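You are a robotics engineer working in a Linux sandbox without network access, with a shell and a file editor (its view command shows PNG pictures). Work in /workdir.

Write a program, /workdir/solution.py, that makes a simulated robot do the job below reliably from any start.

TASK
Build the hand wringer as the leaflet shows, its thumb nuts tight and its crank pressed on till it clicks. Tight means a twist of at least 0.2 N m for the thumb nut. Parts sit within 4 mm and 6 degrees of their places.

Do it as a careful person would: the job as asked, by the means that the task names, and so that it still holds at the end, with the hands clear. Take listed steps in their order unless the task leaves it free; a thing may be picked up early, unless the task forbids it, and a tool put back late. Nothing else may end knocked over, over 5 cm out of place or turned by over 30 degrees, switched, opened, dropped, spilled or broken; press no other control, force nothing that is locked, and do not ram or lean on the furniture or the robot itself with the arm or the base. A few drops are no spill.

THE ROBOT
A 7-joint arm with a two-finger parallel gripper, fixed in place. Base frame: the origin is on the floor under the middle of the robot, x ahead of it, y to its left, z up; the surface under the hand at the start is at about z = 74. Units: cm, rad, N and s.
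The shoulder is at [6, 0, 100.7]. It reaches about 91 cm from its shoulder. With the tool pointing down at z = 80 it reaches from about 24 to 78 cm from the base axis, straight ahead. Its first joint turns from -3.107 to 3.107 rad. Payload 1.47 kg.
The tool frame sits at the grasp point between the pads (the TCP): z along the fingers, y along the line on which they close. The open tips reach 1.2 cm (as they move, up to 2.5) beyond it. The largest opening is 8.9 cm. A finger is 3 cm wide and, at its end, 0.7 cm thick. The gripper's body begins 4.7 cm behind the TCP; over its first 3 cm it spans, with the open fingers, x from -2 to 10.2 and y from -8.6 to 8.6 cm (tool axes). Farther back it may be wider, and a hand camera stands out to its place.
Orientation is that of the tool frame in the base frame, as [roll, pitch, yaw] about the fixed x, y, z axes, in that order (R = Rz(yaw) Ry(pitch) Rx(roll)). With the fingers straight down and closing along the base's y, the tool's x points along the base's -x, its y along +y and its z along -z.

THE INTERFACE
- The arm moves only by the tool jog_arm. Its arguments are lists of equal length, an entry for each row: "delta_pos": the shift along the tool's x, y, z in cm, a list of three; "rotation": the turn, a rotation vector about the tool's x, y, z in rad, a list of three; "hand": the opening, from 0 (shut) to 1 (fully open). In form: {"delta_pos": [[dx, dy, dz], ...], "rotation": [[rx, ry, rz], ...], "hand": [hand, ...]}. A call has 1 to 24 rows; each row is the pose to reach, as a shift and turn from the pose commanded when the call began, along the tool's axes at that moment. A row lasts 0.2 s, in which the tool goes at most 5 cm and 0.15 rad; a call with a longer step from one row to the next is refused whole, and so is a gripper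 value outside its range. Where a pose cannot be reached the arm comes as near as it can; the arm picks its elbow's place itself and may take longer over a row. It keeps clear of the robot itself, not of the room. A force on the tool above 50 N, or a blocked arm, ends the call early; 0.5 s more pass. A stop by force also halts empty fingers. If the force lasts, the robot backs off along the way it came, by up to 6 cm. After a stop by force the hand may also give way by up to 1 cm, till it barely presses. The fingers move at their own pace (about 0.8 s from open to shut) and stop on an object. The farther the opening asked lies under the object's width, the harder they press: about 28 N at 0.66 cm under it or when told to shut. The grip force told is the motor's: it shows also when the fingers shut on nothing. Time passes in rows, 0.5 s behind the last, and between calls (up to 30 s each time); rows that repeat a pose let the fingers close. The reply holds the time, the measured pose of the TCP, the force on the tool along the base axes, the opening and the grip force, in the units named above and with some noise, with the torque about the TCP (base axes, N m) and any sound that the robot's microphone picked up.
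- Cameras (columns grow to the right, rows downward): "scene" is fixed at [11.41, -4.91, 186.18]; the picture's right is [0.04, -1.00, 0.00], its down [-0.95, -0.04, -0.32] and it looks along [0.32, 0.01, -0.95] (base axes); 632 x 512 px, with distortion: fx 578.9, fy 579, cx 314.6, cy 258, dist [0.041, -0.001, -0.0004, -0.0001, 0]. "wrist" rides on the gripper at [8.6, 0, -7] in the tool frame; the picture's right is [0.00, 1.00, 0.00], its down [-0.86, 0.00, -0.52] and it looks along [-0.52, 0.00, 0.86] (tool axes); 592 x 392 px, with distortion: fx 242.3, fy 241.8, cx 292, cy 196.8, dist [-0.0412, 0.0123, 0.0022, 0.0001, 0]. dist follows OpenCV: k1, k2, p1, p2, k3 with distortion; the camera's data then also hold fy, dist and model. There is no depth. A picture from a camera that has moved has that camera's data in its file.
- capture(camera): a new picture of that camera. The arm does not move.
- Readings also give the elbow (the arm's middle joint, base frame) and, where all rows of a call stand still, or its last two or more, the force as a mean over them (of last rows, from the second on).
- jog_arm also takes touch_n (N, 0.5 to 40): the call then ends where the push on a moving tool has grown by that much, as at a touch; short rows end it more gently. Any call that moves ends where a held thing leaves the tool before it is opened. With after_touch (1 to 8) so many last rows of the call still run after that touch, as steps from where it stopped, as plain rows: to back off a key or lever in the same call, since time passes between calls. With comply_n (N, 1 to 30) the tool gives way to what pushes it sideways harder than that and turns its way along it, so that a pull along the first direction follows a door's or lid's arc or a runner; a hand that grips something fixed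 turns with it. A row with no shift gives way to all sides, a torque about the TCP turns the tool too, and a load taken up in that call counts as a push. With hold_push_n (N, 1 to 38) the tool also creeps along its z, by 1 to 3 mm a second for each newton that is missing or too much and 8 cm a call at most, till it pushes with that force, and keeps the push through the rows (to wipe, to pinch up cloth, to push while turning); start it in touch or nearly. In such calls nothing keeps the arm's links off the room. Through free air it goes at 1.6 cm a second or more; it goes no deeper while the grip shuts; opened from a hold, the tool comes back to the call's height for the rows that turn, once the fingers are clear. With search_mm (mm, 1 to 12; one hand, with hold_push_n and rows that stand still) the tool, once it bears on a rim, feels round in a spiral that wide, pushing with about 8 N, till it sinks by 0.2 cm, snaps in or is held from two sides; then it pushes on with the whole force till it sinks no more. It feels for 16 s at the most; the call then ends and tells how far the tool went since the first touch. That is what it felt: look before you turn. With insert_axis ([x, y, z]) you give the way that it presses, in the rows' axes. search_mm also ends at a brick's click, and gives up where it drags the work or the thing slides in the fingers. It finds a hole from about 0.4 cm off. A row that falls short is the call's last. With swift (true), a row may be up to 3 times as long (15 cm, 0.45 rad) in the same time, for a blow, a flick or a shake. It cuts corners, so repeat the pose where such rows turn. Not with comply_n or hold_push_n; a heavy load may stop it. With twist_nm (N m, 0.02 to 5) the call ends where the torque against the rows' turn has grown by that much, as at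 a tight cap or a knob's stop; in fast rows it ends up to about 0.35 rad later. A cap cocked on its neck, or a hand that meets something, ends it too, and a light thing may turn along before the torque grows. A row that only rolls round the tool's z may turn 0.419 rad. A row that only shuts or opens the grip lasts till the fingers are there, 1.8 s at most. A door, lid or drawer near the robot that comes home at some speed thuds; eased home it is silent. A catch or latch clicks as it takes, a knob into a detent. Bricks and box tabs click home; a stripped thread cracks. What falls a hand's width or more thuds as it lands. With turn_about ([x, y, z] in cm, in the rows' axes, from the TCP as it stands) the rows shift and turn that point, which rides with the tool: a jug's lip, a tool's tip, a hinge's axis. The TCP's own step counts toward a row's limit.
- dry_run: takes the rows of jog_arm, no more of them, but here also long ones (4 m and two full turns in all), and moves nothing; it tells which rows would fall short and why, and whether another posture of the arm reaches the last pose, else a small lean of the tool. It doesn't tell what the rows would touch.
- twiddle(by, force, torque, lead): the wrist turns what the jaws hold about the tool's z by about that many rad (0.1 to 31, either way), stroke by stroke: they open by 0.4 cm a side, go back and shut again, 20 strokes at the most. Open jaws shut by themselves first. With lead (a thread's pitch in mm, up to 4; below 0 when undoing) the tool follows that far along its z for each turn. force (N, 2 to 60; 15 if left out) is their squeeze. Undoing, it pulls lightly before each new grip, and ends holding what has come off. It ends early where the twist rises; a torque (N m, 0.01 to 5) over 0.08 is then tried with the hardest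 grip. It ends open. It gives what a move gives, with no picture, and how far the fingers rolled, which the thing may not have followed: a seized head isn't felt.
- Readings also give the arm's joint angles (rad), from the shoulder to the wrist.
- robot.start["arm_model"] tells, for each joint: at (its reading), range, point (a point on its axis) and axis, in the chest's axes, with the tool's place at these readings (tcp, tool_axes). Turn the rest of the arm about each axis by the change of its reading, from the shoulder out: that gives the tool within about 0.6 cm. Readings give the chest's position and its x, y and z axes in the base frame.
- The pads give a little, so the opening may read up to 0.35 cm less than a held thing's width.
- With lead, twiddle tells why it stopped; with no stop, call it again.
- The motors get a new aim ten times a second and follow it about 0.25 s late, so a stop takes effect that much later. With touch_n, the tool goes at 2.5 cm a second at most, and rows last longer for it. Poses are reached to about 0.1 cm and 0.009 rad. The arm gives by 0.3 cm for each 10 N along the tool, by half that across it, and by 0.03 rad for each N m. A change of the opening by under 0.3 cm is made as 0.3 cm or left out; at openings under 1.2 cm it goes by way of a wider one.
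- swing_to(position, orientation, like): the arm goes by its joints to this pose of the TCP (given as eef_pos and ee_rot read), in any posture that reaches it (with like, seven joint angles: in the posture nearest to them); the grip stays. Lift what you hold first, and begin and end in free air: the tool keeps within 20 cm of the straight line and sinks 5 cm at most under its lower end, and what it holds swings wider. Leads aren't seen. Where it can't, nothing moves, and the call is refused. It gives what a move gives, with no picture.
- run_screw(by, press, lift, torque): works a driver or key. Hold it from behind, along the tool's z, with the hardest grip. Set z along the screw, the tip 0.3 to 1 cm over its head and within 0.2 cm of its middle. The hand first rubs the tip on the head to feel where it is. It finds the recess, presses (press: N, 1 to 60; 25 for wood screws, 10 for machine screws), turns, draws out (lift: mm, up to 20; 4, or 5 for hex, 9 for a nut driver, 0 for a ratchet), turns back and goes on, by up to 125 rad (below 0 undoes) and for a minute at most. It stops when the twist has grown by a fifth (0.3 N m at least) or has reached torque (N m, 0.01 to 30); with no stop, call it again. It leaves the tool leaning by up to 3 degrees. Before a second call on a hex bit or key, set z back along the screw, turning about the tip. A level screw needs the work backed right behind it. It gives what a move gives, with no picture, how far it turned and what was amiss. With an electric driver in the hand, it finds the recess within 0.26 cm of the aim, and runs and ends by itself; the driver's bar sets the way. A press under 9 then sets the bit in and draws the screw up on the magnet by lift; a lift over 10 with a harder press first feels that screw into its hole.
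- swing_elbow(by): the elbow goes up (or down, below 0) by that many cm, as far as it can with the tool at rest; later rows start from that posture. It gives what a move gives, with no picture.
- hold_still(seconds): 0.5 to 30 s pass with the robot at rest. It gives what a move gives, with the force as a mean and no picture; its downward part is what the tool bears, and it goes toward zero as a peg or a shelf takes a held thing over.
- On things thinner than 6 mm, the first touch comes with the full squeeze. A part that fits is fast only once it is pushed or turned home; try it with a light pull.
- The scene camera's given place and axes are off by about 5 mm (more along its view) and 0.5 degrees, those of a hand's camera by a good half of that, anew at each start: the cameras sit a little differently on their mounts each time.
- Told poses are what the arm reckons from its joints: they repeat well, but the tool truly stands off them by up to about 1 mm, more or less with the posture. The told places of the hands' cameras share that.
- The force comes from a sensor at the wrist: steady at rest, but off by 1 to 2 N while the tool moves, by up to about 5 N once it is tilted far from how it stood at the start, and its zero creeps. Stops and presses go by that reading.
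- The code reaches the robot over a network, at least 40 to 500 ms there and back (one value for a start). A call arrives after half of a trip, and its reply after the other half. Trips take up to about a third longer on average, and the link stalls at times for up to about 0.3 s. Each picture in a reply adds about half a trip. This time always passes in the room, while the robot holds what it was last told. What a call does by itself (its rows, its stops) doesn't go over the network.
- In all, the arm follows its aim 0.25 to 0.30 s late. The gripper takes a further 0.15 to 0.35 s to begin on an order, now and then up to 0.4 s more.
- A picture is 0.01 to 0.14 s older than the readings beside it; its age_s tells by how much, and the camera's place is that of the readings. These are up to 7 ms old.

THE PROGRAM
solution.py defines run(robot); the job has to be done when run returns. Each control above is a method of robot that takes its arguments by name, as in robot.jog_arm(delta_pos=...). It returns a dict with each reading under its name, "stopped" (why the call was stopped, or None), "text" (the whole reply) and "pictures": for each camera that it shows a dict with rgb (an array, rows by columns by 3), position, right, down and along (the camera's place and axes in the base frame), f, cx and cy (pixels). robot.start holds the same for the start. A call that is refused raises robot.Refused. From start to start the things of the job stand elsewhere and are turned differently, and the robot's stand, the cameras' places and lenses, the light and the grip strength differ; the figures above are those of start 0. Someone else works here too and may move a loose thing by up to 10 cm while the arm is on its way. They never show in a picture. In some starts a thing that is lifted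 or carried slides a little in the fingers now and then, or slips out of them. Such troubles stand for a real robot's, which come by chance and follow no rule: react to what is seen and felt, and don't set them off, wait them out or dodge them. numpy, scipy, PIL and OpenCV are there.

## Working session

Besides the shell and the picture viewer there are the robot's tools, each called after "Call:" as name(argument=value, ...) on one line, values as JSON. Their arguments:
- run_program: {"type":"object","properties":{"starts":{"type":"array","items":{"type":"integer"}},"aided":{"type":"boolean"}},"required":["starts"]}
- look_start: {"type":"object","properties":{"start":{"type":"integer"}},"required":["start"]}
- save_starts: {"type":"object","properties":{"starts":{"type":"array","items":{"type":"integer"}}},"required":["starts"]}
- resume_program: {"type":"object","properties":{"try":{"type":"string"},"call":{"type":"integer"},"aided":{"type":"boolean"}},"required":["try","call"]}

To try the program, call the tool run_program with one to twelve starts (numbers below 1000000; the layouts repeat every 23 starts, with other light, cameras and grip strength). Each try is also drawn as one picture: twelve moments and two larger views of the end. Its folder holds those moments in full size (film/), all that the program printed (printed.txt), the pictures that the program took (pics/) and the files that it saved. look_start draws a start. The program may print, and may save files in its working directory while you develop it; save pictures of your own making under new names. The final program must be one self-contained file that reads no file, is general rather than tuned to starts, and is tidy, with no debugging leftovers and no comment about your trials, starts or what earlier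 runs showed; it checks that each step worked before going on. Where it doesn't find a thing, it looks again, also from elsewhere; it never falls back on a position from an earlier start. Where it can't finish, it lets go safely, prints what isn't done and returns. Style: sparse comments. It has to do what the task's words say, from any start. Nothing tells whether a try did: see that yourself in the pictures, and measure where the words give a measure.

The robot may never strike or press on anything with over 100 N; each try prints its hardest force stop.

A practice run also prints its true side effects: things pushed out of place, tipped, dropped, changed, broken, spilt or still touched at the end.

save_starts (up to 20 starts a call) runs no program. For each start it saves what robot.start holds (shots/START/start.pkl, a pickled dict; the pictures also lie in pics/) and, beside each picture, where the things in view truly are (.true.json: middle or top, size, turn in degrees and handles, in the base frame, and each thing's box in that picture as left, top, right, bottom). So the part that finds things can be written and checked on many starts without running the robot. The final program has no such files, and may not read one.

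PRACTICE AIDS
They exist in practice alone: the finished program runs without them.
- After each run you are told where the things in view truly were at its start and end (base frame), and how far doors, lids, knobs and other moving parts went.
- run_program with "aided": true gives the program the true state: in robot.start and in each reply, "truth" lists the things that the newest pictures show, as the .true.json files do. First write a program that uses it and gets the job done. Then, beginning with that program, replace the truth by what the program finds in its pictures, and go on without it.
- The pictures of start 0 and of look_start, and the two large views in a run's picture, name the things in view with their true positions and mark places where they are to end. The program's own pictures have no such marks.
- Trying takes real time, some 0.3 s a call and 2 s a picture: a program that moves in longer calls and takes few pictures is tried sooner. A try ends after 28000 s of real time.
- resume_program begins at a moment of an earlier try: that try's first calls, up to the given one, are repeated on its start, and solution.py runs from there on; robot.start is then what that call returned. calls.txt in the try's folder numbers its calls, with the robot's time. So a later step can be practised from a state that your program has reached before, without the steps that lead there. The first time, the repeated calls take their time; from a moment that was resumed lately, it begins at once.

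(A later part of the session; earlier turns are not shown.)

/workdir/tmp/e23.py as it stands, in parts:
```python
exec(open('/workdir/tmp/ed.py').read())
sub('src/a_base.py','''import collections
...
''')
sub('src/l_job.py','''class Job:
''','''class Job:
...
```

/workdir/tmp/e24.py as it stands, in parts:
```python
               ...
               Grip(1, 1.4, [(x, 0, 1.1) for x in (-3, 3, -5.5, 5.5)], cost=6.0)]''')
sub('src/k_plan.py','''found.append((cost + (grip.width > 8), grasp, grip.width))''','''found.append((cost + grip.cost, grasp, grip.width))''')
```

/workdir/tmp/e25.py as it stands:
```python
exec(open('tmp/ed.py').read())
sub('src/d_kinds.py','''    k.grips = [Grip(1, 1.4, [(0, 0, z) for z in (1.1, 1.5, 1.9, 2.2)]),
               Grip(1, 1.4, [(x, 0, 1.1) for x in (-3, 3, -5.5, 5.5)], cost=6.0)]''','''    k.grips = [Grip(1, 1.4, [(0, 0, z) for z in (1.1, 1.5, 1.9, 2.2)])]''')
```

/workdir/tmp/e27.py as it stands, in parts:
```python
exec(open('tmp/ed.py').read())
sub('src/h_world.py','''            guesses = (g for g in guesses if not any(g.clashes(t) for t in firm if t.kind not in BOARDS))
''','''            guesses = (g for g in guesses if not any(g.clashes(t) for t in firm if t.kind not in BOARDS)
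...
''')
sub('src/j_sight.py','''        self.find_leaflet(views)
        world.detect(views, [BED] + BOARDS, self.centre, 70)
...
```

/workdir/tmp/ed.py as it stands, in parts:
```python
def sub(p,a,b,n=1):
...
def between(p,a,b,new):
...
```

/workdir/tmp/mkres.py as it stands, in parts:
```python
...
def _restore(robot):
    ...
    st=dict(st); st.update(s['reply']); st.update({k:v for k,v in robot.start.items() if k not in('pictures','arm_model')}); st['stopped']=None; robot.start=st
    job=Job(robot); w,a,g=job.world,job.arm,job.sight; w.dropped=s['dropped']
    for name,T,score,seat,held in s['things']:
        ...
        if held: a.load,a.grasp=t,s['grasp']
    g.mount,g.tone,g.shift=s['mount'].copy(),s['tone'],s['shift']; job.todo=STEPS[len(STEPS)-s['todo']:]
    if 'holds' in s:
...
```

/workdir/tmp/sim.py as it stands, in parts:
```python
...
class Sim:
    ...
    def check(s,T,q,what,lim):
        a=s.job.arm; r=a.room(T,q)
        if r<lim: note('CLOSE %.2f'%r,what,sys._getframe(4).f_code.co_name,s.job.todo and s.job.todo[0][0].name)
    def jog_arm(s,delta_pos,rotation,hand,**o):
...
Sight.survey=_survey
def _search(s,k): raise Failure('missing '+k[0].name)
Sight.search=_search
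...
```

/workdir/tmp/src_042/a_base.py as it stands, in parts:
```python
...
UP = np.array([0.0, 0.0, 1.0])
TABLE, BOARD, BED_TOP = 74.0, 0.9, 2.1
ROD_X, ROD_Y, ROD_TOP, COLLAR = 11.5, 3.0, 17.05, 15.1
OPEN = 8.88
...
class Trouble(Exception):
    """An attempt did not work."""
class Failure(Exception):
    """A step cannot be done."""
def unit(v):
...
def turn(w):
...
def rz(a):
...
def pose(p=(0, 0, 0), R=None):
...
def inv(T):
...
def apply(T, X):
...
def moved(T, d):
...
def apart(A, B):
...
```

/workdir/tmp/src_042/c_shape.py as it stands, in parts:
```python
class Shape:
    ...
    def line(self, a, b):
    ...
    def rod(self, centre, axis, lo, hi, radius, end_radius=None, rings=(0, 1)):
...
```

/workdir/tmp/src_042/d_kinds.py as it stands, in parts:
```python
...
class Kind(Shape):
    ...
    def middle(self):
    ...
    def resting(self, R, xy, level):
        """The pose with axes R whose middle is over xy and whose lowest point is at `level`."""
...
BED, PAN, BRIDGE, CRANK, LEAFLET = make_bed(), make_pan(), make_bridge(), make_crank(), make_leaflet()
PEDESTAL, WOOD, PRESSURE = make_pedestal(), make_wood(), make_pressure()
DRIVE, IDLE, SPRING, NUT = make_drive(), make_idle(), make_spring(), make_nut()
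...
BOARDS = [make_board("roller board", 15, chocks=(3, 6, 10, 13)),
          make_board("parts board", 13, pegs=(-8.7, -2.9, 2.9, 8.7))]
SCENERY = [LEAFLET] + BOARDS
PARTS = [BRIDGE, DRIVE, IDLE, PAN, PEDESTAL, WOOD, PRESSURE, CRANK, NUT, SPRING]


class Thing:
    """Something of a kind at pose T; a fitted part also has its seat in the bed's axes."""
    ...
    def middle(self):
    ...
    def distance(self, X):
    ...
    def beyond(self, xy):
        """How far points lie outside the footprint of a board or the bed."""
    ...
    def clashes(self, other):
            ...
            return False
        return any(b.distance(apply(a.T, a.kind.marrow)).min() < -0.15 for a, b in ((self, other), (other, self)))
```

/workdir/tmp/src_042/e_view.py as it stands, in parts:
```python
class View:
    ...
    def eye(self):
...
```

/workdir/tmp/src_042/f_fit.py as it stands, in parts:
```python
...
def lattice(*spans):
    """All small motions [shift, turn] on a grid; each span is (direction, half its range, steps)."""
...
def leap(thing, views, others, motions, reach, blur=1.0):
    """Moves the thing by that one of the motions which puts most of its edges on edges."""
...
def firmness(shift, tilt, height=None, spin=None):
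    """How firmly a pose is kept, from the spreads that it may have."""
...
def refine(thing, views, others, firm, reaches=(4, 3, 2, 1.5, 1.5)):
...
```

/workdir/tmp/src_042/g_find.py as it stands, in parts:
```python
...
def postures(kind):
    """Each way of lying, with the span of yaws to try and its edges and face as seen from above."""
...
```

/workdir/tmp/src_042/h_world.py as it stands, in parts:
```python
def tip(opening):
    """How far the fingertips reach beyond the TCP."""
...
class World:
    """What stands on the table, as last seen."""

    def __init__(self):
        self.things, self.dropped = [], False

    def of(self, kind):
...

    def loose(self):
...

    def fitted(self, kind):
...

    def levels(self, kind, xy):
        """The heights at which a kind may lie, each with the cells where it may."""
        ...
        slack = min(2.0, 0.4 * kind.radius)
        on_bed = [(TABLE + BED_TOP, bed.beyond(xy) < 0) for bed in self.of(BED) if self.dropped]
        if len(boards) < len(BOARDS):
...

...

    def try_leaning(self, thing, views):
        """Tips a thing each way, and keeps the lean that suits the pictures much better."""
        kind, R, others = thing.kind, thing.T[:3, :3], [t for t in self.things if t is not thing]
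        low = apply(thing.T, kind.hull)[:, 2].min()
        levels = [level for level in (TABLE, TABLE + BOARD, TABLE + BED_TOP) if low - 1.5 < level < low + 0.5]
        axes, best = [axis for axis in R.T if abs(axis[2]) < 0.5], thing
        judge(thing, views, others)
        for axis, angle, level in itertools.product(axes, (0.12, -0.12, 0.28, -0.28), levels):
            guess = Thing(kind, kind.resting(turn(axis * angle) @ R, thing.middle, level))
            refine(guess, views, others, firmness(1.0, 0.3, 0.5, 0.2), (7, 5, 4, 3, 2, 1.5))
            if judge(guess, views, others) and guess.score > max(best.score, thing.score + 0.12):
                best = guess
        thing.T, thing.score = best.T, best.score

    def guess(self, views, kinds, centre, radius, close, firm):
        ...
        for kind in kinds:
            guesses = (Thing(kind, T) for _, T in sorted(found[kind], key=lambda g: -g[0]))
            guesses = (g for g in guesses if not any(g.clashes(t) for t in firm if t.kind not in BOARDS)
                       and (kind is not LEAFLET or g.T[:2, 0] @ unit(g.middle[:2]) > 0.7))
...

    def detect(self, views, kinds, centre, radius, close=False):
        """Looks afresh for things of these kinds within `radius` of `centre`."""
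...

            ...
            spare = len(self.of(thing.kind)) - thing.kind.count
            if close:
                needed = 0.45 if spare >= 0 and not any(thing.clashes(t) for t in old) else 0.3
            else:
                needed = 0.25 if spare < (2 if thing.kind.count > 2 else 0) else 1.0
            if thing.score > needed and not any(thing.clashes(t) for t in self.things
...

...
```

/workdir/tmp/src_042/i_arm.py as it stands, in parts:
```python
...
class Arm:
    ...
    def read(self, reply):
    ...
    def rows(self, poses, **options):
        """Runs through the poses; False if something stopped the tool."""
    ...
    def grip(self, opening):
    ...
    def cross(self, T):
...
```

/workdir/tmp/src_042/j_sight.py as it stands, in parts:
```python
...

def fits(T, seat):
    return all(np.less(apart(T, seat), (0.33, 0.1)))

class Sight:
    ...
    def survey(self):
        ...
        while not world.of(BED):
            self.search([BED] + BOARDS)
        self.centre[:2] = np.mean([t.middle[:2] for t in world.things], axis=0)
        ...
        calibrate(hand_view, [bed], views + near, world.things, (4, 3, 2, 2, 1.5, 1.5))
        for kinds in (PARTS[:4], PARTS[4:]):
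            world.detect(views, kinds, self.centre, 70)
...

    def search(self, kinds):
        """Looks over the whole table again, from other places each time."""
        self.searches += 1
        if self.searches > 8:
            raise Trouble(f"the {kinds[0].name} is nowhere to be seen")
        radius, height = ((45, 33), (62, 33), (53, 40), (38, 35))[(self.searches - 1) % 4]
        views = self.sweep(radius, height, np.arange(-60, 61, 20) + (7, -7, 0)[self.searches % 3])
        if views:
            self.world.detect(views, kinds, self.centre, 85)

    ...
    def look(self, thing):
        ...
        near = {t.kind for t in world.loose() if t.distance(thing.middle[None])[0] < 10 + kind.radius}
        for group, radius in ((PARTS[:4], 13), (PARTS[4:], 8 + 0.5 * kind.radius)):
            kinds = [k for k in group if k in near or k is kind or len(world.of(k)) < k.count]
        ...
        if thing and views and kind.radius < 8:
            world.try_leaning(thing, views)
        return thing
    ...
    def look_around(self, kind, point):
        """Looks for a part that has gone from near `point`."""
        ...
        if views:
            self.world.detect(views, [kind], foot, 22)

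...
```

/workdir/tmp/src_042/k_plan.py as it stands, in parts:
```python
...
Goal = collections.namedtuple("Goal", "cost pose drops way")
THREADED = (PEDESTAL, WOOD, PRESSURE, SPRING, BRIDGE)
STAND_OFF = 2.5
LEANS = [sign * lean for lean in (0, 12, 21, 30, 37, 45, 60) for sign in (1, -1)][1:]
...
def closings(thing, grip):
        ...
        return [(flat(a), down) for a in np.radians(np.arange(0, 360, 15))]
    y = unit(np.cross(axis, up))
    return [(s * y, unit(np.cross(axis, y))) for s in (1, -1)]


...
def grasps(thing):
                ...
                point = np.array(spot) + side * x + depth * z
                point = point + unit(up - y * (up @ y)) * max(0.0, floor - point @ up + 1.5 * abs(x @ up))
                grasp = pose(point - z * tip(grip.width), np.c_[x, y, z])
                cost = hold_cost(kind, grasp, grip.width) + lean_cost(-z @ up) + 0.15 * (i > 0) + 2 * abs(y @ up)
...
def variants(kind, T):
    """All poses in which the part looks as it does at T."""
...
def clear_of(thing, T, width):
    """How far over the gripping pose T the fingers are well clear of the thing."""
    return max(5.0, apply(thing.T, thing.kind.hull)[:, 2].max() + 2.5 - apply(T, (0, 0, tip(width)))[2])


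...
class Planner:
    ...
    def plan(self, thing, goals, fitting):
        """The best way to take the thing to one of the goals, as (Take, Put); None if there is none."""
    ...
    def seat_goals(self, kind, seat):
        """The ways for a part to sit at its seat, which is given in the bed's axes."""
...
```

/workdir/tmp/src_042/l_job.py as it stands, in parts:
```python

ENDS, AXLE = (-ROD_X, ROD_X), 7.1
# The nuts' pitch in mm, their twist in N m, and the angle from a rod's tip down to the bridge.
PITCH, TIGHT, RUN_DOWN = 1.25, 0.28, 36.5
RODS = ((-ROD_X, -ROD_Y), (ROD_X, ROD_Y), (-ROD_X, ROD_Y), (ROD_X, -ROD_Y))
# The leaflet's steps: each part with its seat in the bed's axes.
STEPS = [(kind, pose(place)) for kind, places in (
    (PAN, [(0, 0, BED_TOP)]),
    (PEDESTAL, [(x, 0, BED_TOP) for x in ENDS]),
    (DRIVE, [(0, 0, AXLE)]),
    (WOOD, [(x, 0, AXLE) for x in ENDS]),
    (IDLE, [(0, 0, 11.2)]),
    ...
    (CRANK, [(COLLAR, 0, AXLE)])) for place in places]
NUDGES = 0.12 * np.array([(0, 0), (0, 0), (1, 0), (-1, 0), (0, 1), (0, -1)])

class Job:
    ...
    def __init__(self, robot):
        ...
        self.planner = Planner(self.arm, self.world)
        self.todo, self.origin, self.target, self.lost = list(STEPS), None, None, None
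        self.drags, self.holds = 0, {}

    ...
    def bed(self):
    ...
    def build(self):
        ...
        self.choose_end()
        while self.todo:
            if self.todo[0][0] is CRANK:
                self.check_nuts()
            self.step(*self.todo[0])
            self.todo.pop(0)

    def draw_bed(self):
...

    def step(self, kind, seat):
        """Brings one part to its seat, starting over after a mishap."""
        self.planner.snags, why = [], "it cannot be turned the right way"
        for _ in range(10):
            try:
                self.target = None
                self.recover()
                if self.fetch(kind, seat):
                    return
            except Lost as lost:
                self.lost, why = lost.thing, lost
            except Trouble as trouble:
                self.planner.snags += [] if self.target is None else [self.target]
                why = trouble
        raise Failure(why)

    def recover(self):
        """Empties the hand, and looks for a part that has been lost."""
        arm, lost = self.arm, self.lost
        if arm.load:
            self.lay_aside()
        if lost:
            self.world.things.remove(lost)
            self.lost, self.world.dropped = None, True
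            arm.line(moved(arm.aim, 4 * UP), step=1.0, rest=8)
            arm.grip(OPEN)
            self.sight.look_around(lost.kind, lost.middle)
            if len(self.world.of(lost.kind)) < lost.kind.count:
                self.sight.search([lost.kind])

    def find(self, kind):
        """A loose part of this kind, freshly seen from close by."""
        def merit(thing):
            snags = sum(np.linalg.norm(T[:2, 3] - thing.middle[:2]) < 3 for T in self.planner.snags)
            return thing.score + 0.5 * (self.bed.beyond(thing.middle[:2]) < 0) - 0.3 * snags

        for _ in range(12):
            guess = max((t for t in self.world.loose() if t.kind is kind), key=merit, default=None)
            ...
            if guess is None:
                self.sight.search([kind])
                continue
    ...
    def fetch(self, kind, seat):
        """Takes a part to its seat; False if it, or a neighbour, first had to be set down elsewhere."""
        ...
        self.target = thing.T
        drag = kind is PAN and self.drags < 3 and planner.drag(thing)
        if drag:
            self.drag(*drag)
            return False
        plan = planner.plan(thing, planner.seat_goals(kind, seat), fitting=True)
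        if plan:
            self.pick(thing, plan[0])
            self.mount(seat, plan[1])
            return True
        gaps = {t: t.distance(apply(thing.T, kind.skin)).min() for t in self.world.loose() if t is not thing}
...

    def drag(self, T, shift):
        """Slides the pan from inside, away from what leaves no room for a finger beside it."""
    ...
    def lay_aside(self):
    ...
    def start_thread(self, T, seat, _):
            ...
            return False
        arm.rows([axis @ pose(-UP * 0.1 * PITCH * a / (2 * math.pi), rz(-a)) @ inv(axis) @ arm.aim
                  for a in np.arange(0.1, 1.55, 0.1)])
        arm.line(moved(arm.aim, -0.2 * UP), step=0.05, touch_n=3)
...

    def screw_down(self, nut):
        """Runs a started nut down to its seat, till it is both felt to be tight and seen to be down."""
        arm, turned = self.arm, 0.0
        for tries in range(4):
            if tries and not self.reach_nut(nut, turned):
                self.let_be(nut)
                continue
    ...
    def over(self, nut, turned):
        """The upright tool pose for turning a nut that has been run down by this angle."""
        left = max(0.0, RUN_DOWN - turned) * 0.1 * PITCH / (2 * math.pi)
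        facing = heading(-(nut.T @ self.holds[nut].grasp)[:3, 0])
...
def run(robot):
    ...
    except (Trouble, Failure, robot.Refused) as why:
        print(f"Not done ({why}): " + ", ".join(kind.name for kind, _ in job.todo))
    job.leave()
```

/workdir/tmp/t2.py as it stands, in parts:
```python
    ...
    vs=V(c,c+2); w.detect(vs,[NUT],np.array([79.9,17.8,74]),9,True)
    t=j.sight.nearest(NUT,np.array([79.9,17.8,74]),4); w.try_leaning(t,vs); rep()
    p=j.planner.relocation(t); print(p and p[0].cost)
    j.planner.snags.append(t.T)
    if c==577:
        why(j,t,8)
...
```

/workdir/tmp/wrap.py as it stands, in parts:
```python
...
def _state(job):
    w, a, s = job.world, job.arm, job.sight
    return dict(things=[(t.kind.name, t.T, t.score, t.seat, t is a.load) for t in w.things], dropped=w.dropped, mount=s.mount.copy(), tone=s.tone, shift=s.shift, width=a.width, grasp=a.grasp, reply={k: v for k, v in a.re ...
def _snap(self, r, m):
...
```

```bash
cd /workdir && export OMP_NUM_THREADS=1 OPENBLAS_NUM_THREADS=1 && cat > tmp/e28.py <<'E'
exec(open('/workdir/tmp/ed.py').read())
# steps move to the kinds
s=open('/workdir/src/l_job.py').read()
a=s.index('ENDS, AXLE'); b=s.index('NUDGES =')
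old=s[a:b]
open('/workdir/src/l_job.py','w').write(s[:a]+'''# The nuts' pitch in mm, their twist in N m, and the angle from a rod's tip down to the bridge.
PITCH, TIGHT, RUN_DOWN = 1.25, 0.28, 36.5
'''+s[b:])
steps=old.replace('''# The nuts' pitch in mm, their twist in N m, and the angle from a rod's tip down to the bridge.
PITCH, TIGHT, RUN_DOWN = 1.25, 0.28, 36.5
''','')
sub('src/d_kinds.py','''PARTS = [BRIDGE, DRIVE, IDLE, PAN, PEDESTAL, WOOD, PRESSURE, CRANK, NUT, SPRING]
''','''LONG, SHORT = [BRIDGE, DRIVE, IDLE, PAN], [PEDESTAL, WOOD, PRESSURE, CRANK, NUT, SPRING]
PARTS, THREADED = LONG + SHORT, [PEDESTAL, WOOD, PRESSURE, SPRING, BRIDGE]
'''+steps)
sub('src/k_plan.py','THREADED = (PEDESTAL, WOOD, PRESSURE, SPRING, BRIDGE)\n','')
sub('src/d_kinds.py','''        return any(b.distance(apply(a.T, a.kind.marrow)).min() < -0.15 for a, b in ((self, other), (other, self)))
''','''        pairs = [(apply(a.T, a.kind.marrow), b) for a, b in ((self, other), (other, self))]
        inside = np.vstack([X[b.distance(X) < -0.15] for X, b in pairs])
        # The bed's rods pass through the parts.
        return bool((inside[:, 2] < (TABLE + BED_TOP if BED in (self.kind, other.kind) else np.inf)).any())
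''')
# world
sub('src/h_world.py','''    """What stands on the table, as last seen."""

    def __init__(self):
        self.things, self.dropped = [], False
''','''    """What stands on the table as last seen, the steps still to do, and the kinds that were lost near the bed."""

    def __init__(self):
        self.things, self.todo, self.fallen = [], list(STEPS), set()
''')
sub('src/h_world.py','''    def levels(self, kind, xy):''','''    def wanted(self, kinds):
        return [kind for kind in kinds if len(self.fitted(kind)) < kind.count]

    def tick(self):
        """Ticks off a step; what was taken for more parts than there are is forgotten."""
        self.todo.pop(0)
        self.things = [t for t in self.things if t not in self.loose() or self.wanted([t.kind])]

    def levels(self, kind, xy):''')
sub('src/h_world.py','for bed in self.of(BED) if self.dropped]','for bed in self.of(BED) if kind in self.fallen]')
sub('src/h_world.py','''    def try_leaning(self, thing, views):
        """Tips a thing each way, and keeps the lean that suits the pictures much better."""
        kind, R, others = thing.kind, thing.T[:3, :3], [t for t in self.things if t is not thing]
        low = apply(thing.T, kind.hull)[:, 2].min()
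        levels = [level for level in (TABLE, TABLE + BOARD, TABLE + BED_TOP) if low - 1.5 < level < low + 0.5]
        axes, best = [axis for axis in R.T if abs(axis[2]) < 0.5], thing
        judge(thing, views, others)
        for axis, angle, level in itertools.product(axes, (0.12, -0.12, 0.28, -0.28), levels):
            guess = Thing(kind, kind.resting(turn(axis * angle) @ R, thing.middle, level))
            refine(guess, views, others, firmness(1.0, 0.3, 0.5, 0.2), (7, 5, 4, 3, 2, 1.5))
            if judge(guess, views, others) and guess.score > max(best.score, thing.score + 0.12):
                best = guess
        thing.T, thing.score = best.T, best.score
''','''    def reconsider(self, thing, views):
        """Tries a thing leaning, and a poorly fitted one lying in every way; keeps what suits much better."""
        kind, R, others = thing.kind, thing.T[:3, :3], [t for t in self.things if t is not thing]
        low = apply(thing.T, kind.hull)[:, 2].min()
        levels = [level for level in (TABLE, TABLE + BOARD, TABLE + BED_TOP) if low - 1.5 < level < low + 0.5]
        turns = [turn(axis * angle) @ R for axis in R.T if abs(axis[2]) < 0.5 for angle in (0.12, -0.12, 0.28, -0.28)]
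        if judge(thing, views, others) and thing.score < 0.42:
            turns += [rz(yaw) @ rest for rest, span, *_ in postures(kind) for yaw in np.arange(0, span + 1e-6, 0.4)]
        best = thing
        for axes, level in itertools.product(turns, levels):
            guess = Thing(kind, kind.resting(axes, thing.middle, level))
            refine(guess, views, others, firmness(1.0, 0.3, 0.5, 0.2), (7, 5, 4, 3, 2, 1.5))
            if judge(guess, views, others) and guess.score > max(best.score, thing.score + 0.12):
                best = guess
        thing.T, thing.score = best.T, best.score

    def caught(self, kind):
        """Guesses for a lost part that has come down at a free seat, or stuck on the rods over it."""
        for seat in [seat for k, seat in self.todo if k is kind and kind in self.fallen]:
            top = ROD_TOP - seat[2, 3] if kind in THREADED + [NUT] else 0.5
            for height in np.linspace(0, top, int(top / 0.8) + 2):
                yield Thing(kind, moved(self.of(BED)[0].T @ seat, height * UP))
''')
sub('src/h_world.py','''            guesses = (Thing(kind, T) for _, T in sorted(found[kind], key=lambda g: -g[0]))
''','''            yield from (g for g in self.caught(kind) if np.linalg.norm((g.middle - centre)[:2]) < radius)
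            guesses = (Thing(kind, T) for _, T in sorted(found[kind], key=lambda g: -g[0]))
''')
sub('src/h_world.py','''            if close:
                needed = 0.45 if spare >= 0 and not any(thing.clashes(t) for t in old) else 0.3
            else:
''','''            if spare >= 0 and thing.kind is PEDESTAL and thing.middle[2] > TABLE and any(
                    bed.beyond(thing.middle[:2]) < 0 for bed in self.of(BED)):
                needed = 1.0
            elif close:
                needed = 0.45 if spare >= 0 and not any(thing.clashes(t) for t in old) else 0.3
            else:
''')
# sight
sub('src/j_sight.py','for kinds in (PARTS[:4], PARTS[4:]):','for kinds in (LONG, SHORT):')
sub('src/j_sight.py','self.search([BED] + BOARDS)','self.search(BED)')
sub('src/j_sight.py','''    def search(self, kinds):
        """Looks over the whole table again, from other places each time."""
        self.searches += 1
        if self.searches > 8:
            raise Trouble(f"the {kinds[0].name} is nowhere to be seen")
''','''    def company(self, kind):
        """The kinds that are sought along with this one, since one may have pushed another aside."""
        return self.world.wanted(next(group for group in (LONG, SHORT, [BED] + BOARDS) if kind in group))

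    def search(self, kind):
        """Looks over the whole table again, from other places each time."""
        self.searches += 1
        if self.searches > 8:
            raise Failure(f"the {kind.name} is nowhere to be seen")
''')
sub('src/j_sight.py','self.world.detect(views, kinds, self.centre, 85)','self.world.detect(views, self.company(kind), self.centre, 85)')
sub('src/j_sight.py','((PARTS[:4], 13), (PARTS[4:], 8 + 0.5 * kind.radius))','((LONG, 13), (SHORT, 8 + 0.5 * kind.radius))')
sub('src/j_sight.py','world.try_leaning(thing, views)','world.reconsider(thing, views)')
sub('src/j_sight.py','self.world.detect(views, [kind], foot, 22)','self.world.detect(views, self.company(kind), foot, 22)')
# planner
sub('src/k_plan.py','''    y = unit(np.cross(axis, up))
    return [(s * y, unit(np.cross(axis, y))) for s in (1, -1)]
''','''    lines = [turn(axis * roll) @ unit(np.cross(axis, up)) for roll in (0.0, 0.4, -0.4)]
    return [(s * y, np.cross(axis, y)) for y in lines for s in (1, -1)]
''')
sub('src/k_plan.py','''                point = point + unit(up - y * (up @ y)) * max(0.0, floor - point @ up + 1.5 * abs(x @ up))
''','''                corner = 1.5 * abs(x @ up) + (grip.width / 2 + 1.0) * abs(y @ up)
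                point = point + unit(up - y * (up @ y)) * max(0.0, floor + corner - point @ up)
''')
sub('src/k_plan.py','''    """How far over the gripping pose T the fingers are well clear of the thing."""
    return max(5.0, apply(thing.T, thing.kind.hull)[:, 2].max() + 2.5 - apply(T, (0, 0, tip(width)))[2])
''','''    """How far over the gripping pose T the fingers are well clear of the thing, and it is clear of the rods."""
    heights = apply(thing.T, thing.kind.hull)[:, 2]
    off_rods = TABLE + ROD_TOP + 1.0 - heights.min() if heights.min() > TABLE + BED_TOP - 0.4 else 0.0
    return max(5.0, off_rods, heights.max() + 2.5 - apply(T, (0, 0, tip(width)))[2])
''')
# job
sub('src/l_job.py','''        self.todo, self.origin, self.target, self.lost = list(STEPS), None, None, None
''','''        self.origin, self.target, self.lost = None, None, None
''')
sub('src/l_job.py','''        while self.todo:
            if self.todo[0][0] is CRANK:
                self.check_nuts()
            self.step(*self.todo[0])
            self.todo.pop(0)
''','''        while self.world.todo:
            kind, seat = self.world.todo[0]
            if kind is CRANK:
                self.check_nuts()
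            self.step(kind, seat)
            self.world.tick()
''')
sub('src/l_job.py','kind, _ in job.todo))','kind, _ in job.world.todo))')
between('src/l_job.py','    def step(self, kind, seat):','    def find(self, kind):','''    def step(self, kind, seat):
        """Brings one part to its seat, starting over after a mishap."""
        self.planner.snags, self.sight.searches, self.troubles, why = [], 0, 0, "it cannot be turned the right way"
        for _ in range(14):
            try:
                self.target = None
                self.recover(kind, seat)
                if self.fetch(kind, seat):
                    return
            except Lost as lost:
                self.lost, why = lost.thing, lost
            except Trouble as trouble:
                self.planner.snags += [] if self.target is None else [self.target]
                self.troubles, why = self.troubles + 1, trouble
        raise Failure(why)

    def recover(self, kind, seat):
        """Empties the hand, and looks for a part that has been lost or, after several troubles, mistaken."""
        arm, world, lost = self.arm, self.world, self.lost
        if arm.load:
            self.lay_aside()
        if lost:
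            self.lost = None
            world.things.remove(lost)
            world.fallen.update([lost.kind] * bool(self.bed.beyond(lost.middle[:2]) < 12))
            arm.line(moved(arm.aim, 4 * UP), step=1.0, rest=8)
            arm.grip(OPEN)
            self.sight.look_around(lost.kind, lost.middle)
            if len(world.of(lost.kind)) < lost.kind.count:
                self.sight.search(lost.kind)
        elif self.troubles >= 3:
            self.troubles = 0
            arm.grip(OPEN)
            self.sight.look_around(kind, apply(self.bed.T, seat[:3, 3]))
            self.sight.search(kind)

''')
sub('src/l_job.py','self.drags, self.holds = 0, {}','self.drags, self.troubles, self.holds = 0, 0, {}')
sub('src/l_job.py','self.sight.search([kind])','self.sight.search(kind)')
sub('src/l_job.py','''        plan = planner.plan(thing, planner.seat_goals(kind, seat), fitting=True)
        if plan:
''','''        plan = planner.plan(thing, planner.seat_goals(kind, seat), fitting=True)
        if self.adopt(thing, seat, plan):
            return True
        if plan:
''')
sub('src/l_job.py','''        drag = kind is PAN and self.drags < 3 and planner.drag(thing)
''','''        drag = kind is PAN and self.drags < 3 and self.bed.beyond(thing.middle[:2]) > 0 and planner.drag(thing)
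''')
sub('src/l_job.py','''    def drag(self, T, shift):''','''    def adopt(self, thing, seat, plan):
        """Takes a part that has fallen into its seat as fitted, and screws down a nut that has stayed on its rod."""
        kind, T = thing.kind, self.bed.T @ seat
        height = np.clip((thing.T - T)[2, 3], 0, ROD_TOP - seat[2, 3]) * (kind is NUT)
        places = [V for V in variants(kind, T) if fits(thing.T, moved(V, height * UP), 0.25 if kind is NUT else 0.1)]
        if not places or kind is CRANK or (kind in (NUT, BRIDGE) and not plan):
            return False
        thing.seat, thing.T, self.holds[thing] = inv(self.bed.T) @ places[0], places[0], plan and plan[0]
        if kind is NUT:
            self.screw_down(thing, max(0.0, RUN_DOWN - height / LEAD), reached=False)
        return True

    def drag(self, T, shift):''')
sub('src/j_sight.py','''def fits(T, seat):
    return all(np.less(apart(T, seat), (0.33, 0.1)))''','''def fits(T, seat, angle=0.1):
    return all(np.less(apart(T, seat), (0.33, angle)))''')
sub('src/l_job.py','''PITCH, TIGHT, RUN_DOWN = 1.25, 0.28, 36.5
''','''PITCH, TIGHT, RUN_DOWN = 1.25, 0.28, 36.5
LEAD = 0.1 * PITCH / (2 * math.pi)
''')
sub('src/l_job.py','''        arm.rows([axis @ pose(-UP * 0.1 * PITCH * a / (2 * math.pi), rz(-a)) @ inv(axis) @ arm.aim
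                  for a in np.arange(0.1, 1.55, 0.1)])''','''        arm.rows([axis @ pose(-UP * LEAD * a, rz(-a)) @ inv(axis) @ arm.aim for a in np.arange(0.1, 1.55, 0.1)])''')
sub('src/l_job.py','left = max(0.0, RUN_DOWN - turned) * 0.1 * PITCH / (2 * math.pi)','left = LEAD * max(0.0, RUN_DOWN - turned)')
sub('src/l_job.py','''    def screw_down(self, nut):
        """Runs a started nut down to its seat, till it is both felt to be tight and seen to be down."""
        arm, turned = self.arm, 0.0
        for tries in range(4):
            if tries and not self.reach_nut(nut, turned):
''','''    def screw_down(self, nut, turned=0.0, reached=True):
        """Runs a started nut down to its seat, till it is both felt to be tight and seen to be down."""
        arm = self.arm
        for tries in range(4):
            if (tries or not reached) and not self.reach_nut(nut, turned):
''')
E
python3 tmp/e28.py && sed -i 's/dropped=w.dropped/dropped=[k.name for k in w.fallen]/; s/todo=len(job.todo)/todo=len(w.todo)/; s/for t, h in job.holds.items() if t in w.things\]/for t, h in job.holds.items() if t in w.things and h]/' tmp/wrap.py && sed -i "s/w.dropped=s\['dropped'\]/w.fallen={KN[k] for k in s['dropped']} if isinstance(s['dropped'],list) else set()/; s/job.todo=STEPS/w.todo=STEPS/" tmp/rp.py tmp/mkres.py && sed -i 's/s.job.todo/s.job.world.todo/g; s/job.todo/job.world.todo/g; s/k\[0\].name)$/k.name)/' tmp/sim.py && bash tmp/mk.sh && sed -i 's/try_leaning/reconsider/' tmp/t2.py && python3 tmp/t2.py; sed -n 60,200p tmp/sim.py
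```

```text
ok
[('parts board', array([62.74, 20.7 , 73.81]), 0.788573172568684), ('roller board', array([16.14, 65.86, 73.98]), 0.7413827440928145)]
[([79.4, 17.71, 75.27], array([ 0.71, -0.71, -0.  ]), np.float64(0.32))]
1.7241147736371236
thumb nut [79.4  17.71 75.27] tilt 90 r76 [('parts ', 0.2)]
406 grasps 162 reachable
    1.8 w2.6 lean 45 [-0.4 -0.   2. ] (0.38, 'thumb nu') reach 0.5
    2.6 w2.6 lean 60 [-0.6 -0.   1.9] (0.38, 'thumb nu') reach 0.6
    1.1 w2.6 lean 21 [0.1 0.  2.1] (0.37, 'thumb nu') reach 0.5
    1.1 w2.6 lean 21 [0.1 0.  2.1] (0.37, 'thumb nu') reach 0.6
    1.3 w2.6 lean 30 [-0.1 -0.   2.1] (0.37, 'thumb nu') reach 0.4
    1.3 w2.6 lean 30 [-0.1 -0.   2.1] (0.37, 'thumb nu') reach 0.4
    1.5 w2.6 lean 37 [-0.2 -0.   2.1] (0.37, 'thumb nu') reach 0.4
    1.5 w2.6 lean 37 [-0.2 -0.   2.1] (0.37, 'thumb nu') reach 0.4
[([79.86, 17.77, 75.43], array([ 0.  , -1.  ,  0.02]), np.float64(0.48))]
10.154843528662596
[([79.86, 17.77, 75.43], array([ 0.  , -1.  ,  0.02]), np.float64(0.49))]
11.540912654829468
[([79.88, 17.76, 75.43], array([ 0.01, -1.  ,  0.03]), np.float64(0.51))]
12.12744378871474
Job.lower=Job.press_on=_fit
def _thread(s,T,seat,_):
    arm=s.arm; arm.line(moved(T,UP*.85)); axis = pose((T @ inv(arm.grasp))[:3, 3])
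    arm.rows([axis @ pose(R=rz(-a)) @ inv(axis) @ arm.aim for a in np.arange(0.1, 1.55, 0.1)]); return True
Job.start_thread=_thread
_pick=Job.pick
_hang=Job.hang
def hang(s,c):
    s.want=2.0
    if s.planner.handle_grip(c) is None: note('NO HANDLE GRIP')
    _hang(s,c)
Job.hang=hang
def pick(s,t,take): s.want=take.width; return _pick(s,t,take)
Job.pick=pick
_drag=Job.drag
def drag(s,T,shift):
    s.want=0; _drag(s,T,shift); p=s.world.of(PAN)[0]; p.T=moved(p.T,shift-1.9*unit(shift))
Job.drag=drag
_sd=Job.set_down
def sd(s,put):
    t=s.arm.load; _sd(s,put); t.T=put.goal; note('set down',t.kind.name,'flips',flips(t.kind,t.T[:3,:3]),'drop',put.drop,'%.1f'%put.cost)
Job.set_down=sd
_plan=Planner.plan
def plan(s,t,*a,**k):
    t0=time.process_time(); p=_plan(s,t,*a,**k); dt=time.process_time()-t0
    if not p or dt>12 or p[0].cost+p[1].cost>5.5: note('plan',t.kind.name,'flips',flips(t.kind,t.T[:3,:3]),t.middle.round(0),p and '%.1f+%.1f'%(p[0].cost,p[1].cost),'%.0fs'%dt)
    return p
Planner.plan=plan
_ti=Trouble.__init__
def ti(s,*a): _ti(s,*a); note('!!',a[0],[sys._getframe(i).f_code.co_name for i in (1,2,3)])
Trouble.__init__=ti
def scatter(job,t,rng,drop):
    w=job.world; k=t.kind; bed=job.bed
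    for _ in range(200):
        if drop:
            f=rng.random(); xy=(t.middle+f*(bed.middle-t.middle))[:2]+rng.normal(size=2)*3; R=rz(rng.random()*6.3)@k.rests[rng.integers(len(k.rests))]
        else:
            xy=t.middle[:2]+flat(rng.random()*6.3)[:2]*rng.random()*10; R=rz(rng.normal()*.3)@t.T[:3,:3]
        for lv in (TABLE,TABLE+BOARD):
            T=k.resting(R,xy,lv); X=apply(T,k.skin)
            if lv>TABLE and min(b.beyond(xy) for b in w.things if b.kind in BOARDS)>-1: continue
            if all(o.distance(X).min()>-.02 and Thing(k,T).distance(apply(o.T,o.kind.skin)).min()>-.02 for o in w.things if o is not t):
                t.T=T; return
def simulate(n,seed):
    st,th=world_of(n); r=Sim(st); job=Job(r); r.job=job; job.world.things=th; NOTES.clear(); rng=np.random.default_rng(seed*1000+n); t0=time.process_time()
    for k in PARTS:
        for t in sorted(job.world.of(k),key=lambda t:-t.score)[k.count:]: th.remove(t)
    job.world.todo=[s for i,s in enumerate(STEPS) if sum(x[0] is s[0] for x in STEPS[:i+1])<=len(job.world.of(s[0]))]
    miss=len(STEPS)-len(job.world.todo); _step=job.step
    def step(kind,seat):
        c=[t for t in job.world.loose() if t.kind is kind]
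        if seed and rng.random()<.5: scatter(job,c[-1],rng,kind.radius<8 and rng.random()<.7)
        _step(kind,seat)
    job.step=step
    try: job.build(); res='ok'
    except (Trouble,Failure) as e: res='FAIL %s %s'%(e,job.world.todo[0][0].name); pickle.dump((n,[(t.kind.name,t.T,t.seat) for t in job.world.things]),open('/workdir/tmp/fail_%d_%d.pkl'%(n,seed),'wb'))
    job.leave()
    print('==',n,'layout',n%23,'seed',seed,res,'missing',miss,'calls',r.calls,'t%.0f cpu%.0f'%(r.t,time.process_time()-t0))
    for x,c in collections.Counter(NOTES).items(): print('   ',x[:150],'x%d'%c if c>1 else '')
    sys.stdout.flush()
if sys.argv[1]!='-':
    for n in sys.argv[2:]: simulate(int(n),int(sys.argv[1]))
```

```bash
cd /workdir && export OMP_NUM_THREADS=1 OPENBLAS_NUM_THREADS=1 && cat > tmp/e29.py <<'E'
exec(open('/workdir/tmp/ed.py').read())
sub('src/h_world.py','''        turns = [turn(axis * angle) @ R for axis in R.T if abs(axis[2]) < 0.5 for angle in (0.12, -0.12, 0.28, -0.28)]
        if judge(thing, views, others) and thing.score < 0.42:
            turns += [rz(yaw) @ rest for rest, span, *_ in postures(kind) for yaw in np.arange(0, span + 1e-6, 0.4)]
        best = thing
        for axes, level in itertools.product(turns, levels):
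            guess = Thing(kind, kind.resting(axes, thing.middle, level))
            refine(''','''        turns = [turn(axis * angle) @ R for axis in R.T if abs(axis[2]) < 0.5 for angle in (0.12, -0.12, 0.28, -0.28)]
        leaning, best, (x, y) = len(turns), thing, np.eye(6)[:2]
        if judge(thing, views, others) and thing.score < 0.42:
            turns += [rz(yaw) @ rest for rest, span, *_ in postures(kind) for yaw in np.arange(0, span + 1e-6, 0.35)]
        for (i, axes), level in itertools.product(enumerate(turns), levels):
            guess = Thing(kind, kind.resting(axes, thing.middle, level))
            if i >= leaning:
                leap(guess, views, others, lattice((x, 0.8, 13), (y, 0.8, 13)), 14)
            refine(''')
E
python3 tmp/e29.py && sed -i 's/if c==577:/if c==581:/; s/w.reconsider(t,vs); rep()/t0=time.process_time(); w.reconsider(t,vs); print(time.process_time()-t0); rep()/; s/print(p and p\[0\].cost)/print(p and (p[0].cost,p[0].width,(t.T@p[0].grasp)[:3,1:3].T,apply(p[0].grasp,(0,0,tip(p[0].width)))))/' tmp/t2.py && python3 tmp/t2.py
```

```text
[('parts board', array([62.74, 20.7 , 73.81]), 0.788573172568684), ('roller board', array([16.14, 65.86, 73.98]), 0.7413827440928145)]
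1.427129827
[([79.86, 17.75, 75.5], array([ 0.05, -1.  ,  0.04]), np.float64(0.46))]
(np.float64(7.863654960908255), 2.6, array([[ 0.92,  0.06,  0.39],
       [ 0.15,  0.86, -0.49]]), array([-0.97, -0.41,  0.39]))
0.22670750899999703
[([79.87, 17.76, 75.51], array([ 0.  , -1.  ,  0.04]), np.float64(0.49))]
(np.float64(8.827809171447477), 2.6, array([[ 0.92,  0.01,  0.39],
       [ 0.19,  0.85, -0.49]]), array([-0.97, -0.41,  0.39]))
thumb nut [79.87 17.76 75.51] tilt 88 r76 [('parts ', 0.3)]
424 grasps 86 reachable
    4.0 w2.6 lean 35 [-0.5 -0.2  0.4] (0.04, 'parts bo') reach 0.3
    4.0 w2.6 lean 35 [-0.5 -0.2  0.4] (0.04, 'parts bo') reach 0.5
    3.7 w2.6 lean 25 [-0.  -0.   1.5] (0.03, 'parts bo') reach 0.3
    3.7 w2.6 lean 25 [-0.  -0.   1.5] (0.03, 'parts bo') reach 0.3
    3.8 w2.6 lean 29 [-0.3 -0.1  0.5] (0.02, 'parts bo') reach 0.3
    3.8 w2.6 lean 29 [-0.3 -0.1  0.5] (0.02, 'parts bo') reach 0.4
    3.3 w2.6 lean 25 [-0.  -0.   1.4] (0.0, 'parts bo') reach 0.3
    3.3 w2.6 lean 25 [-0.  -0.   1.4] (0.0, 'parts bo') reach 0.3
0.219629304999998
[([79.88, 17.77, 75.51], array([ 0.01, -1.  ,  0.04]), np.float64(0.49))]
(np.float64(9.224410346810066), 2.6, array([[ 0.92,  0.02,  0.39],
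       [ 0.19,  0.85, -0.49]]), array([-0.97, -0.41,  0.39]))
0.23374343799999764
[([79.87, 17.76, 75.51], array([ 0.01, -1.  ,  0.04]), np.float64(0.5))]
(np.float64(9.59925598385222), 2.6, array([[ 0.92,  0.02,  0.39],
       [ 0.19,  0.85, -0.49]]), array([-0.97, -0.41,  0.39]))
```

```bash
cd /workdir; ls; ls tmp | head -100; wc -l src/*; cat tmp/mk.sh
```

```text
exp
pics
runs
shots
solution.py
src
start0
tmp
a.png
a.txt
all6.sh
b.png
ba.py
ba2.py
body1.py
cam.py
cams.py
col.pkl
dev.py
dims.py
e1.py
e10.py
e11.py
e12.py
e13.py
e14.py
e15.py
e16.py
e17.py
e18.py
e19.py
e2.py
e20.py
e21.py
e22.py
e23.py
e24.py
e25.py
e26.py
e27.py
e28.py
e29.py
e3.py
e4.py
e5.py
e6.py
e7.py
e8.py
e9.py
ed.py
exp1.py
fail_113_0.pkl
fail_253_0.pkl
fail_254_0.pkl
fail_258_2.pkl
fail_260_0.pkl
fail_260_1.pkl
fail_261_0.pkl
fail_261_1.pkl
fail_265_0.pkl
fail_271_1.pkl
fail_333_1.pkl
fail_341_1.pkl
final_036.py
final_042.py
fp_107_0.png
fp_109_0.png
fp_109_1.png
fp_92_0.png
k.py
k2.py
l1.png
l2.png
l3.png
leaflets.pkl
lf.py
lf2.py
lf3.py
lfl.py
lg.sh
lst.py
mem.py
mk.sh
mkres.py
mont.py
nut.pkl
o.png
o1.txt
o2.txt
ov_005_027.png
ov_005_029.png
ov_005_032.png
ov_005_034.png
ov_005_036.png
ov_005_042.png
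ov_005_044.png
ov_005_047.png
ov_005_049.png
ov_005_051.png
ov_005_055.png
ov_006_022.png
ov_006_027.png
ov_006_032.png
ov_006_037.png
ov_006_042.png
ov_006_047.png
ov_006_052.png
ov_006_057.png
   105 src/a_base.py
    76 src/b_kin.py
   101 src/c_shape.py
   274 src/d_kinds.py
    42 src/e2_colour.py
    88 src/e_view.py
   216 src/f_fit.py
    87 src/g_find.py
   211 src/h_world.py
   194 src/i_arm.py
   247 src/j_sight.py
   277 src/k_plan.py
   451 src/l_job.py
  2369 total
cd /workdir; if [ "$1" = final ]; then cat src/*.py > solution.py; else cat src/*.py tmp/wrap.py > solution.py; fi; python3 -c "import runpy; runpy.run_path('solution.py')" && echo ok; rm -f log.txt; python3 -m pyflakes solution.py 2>/dev/null | head
```

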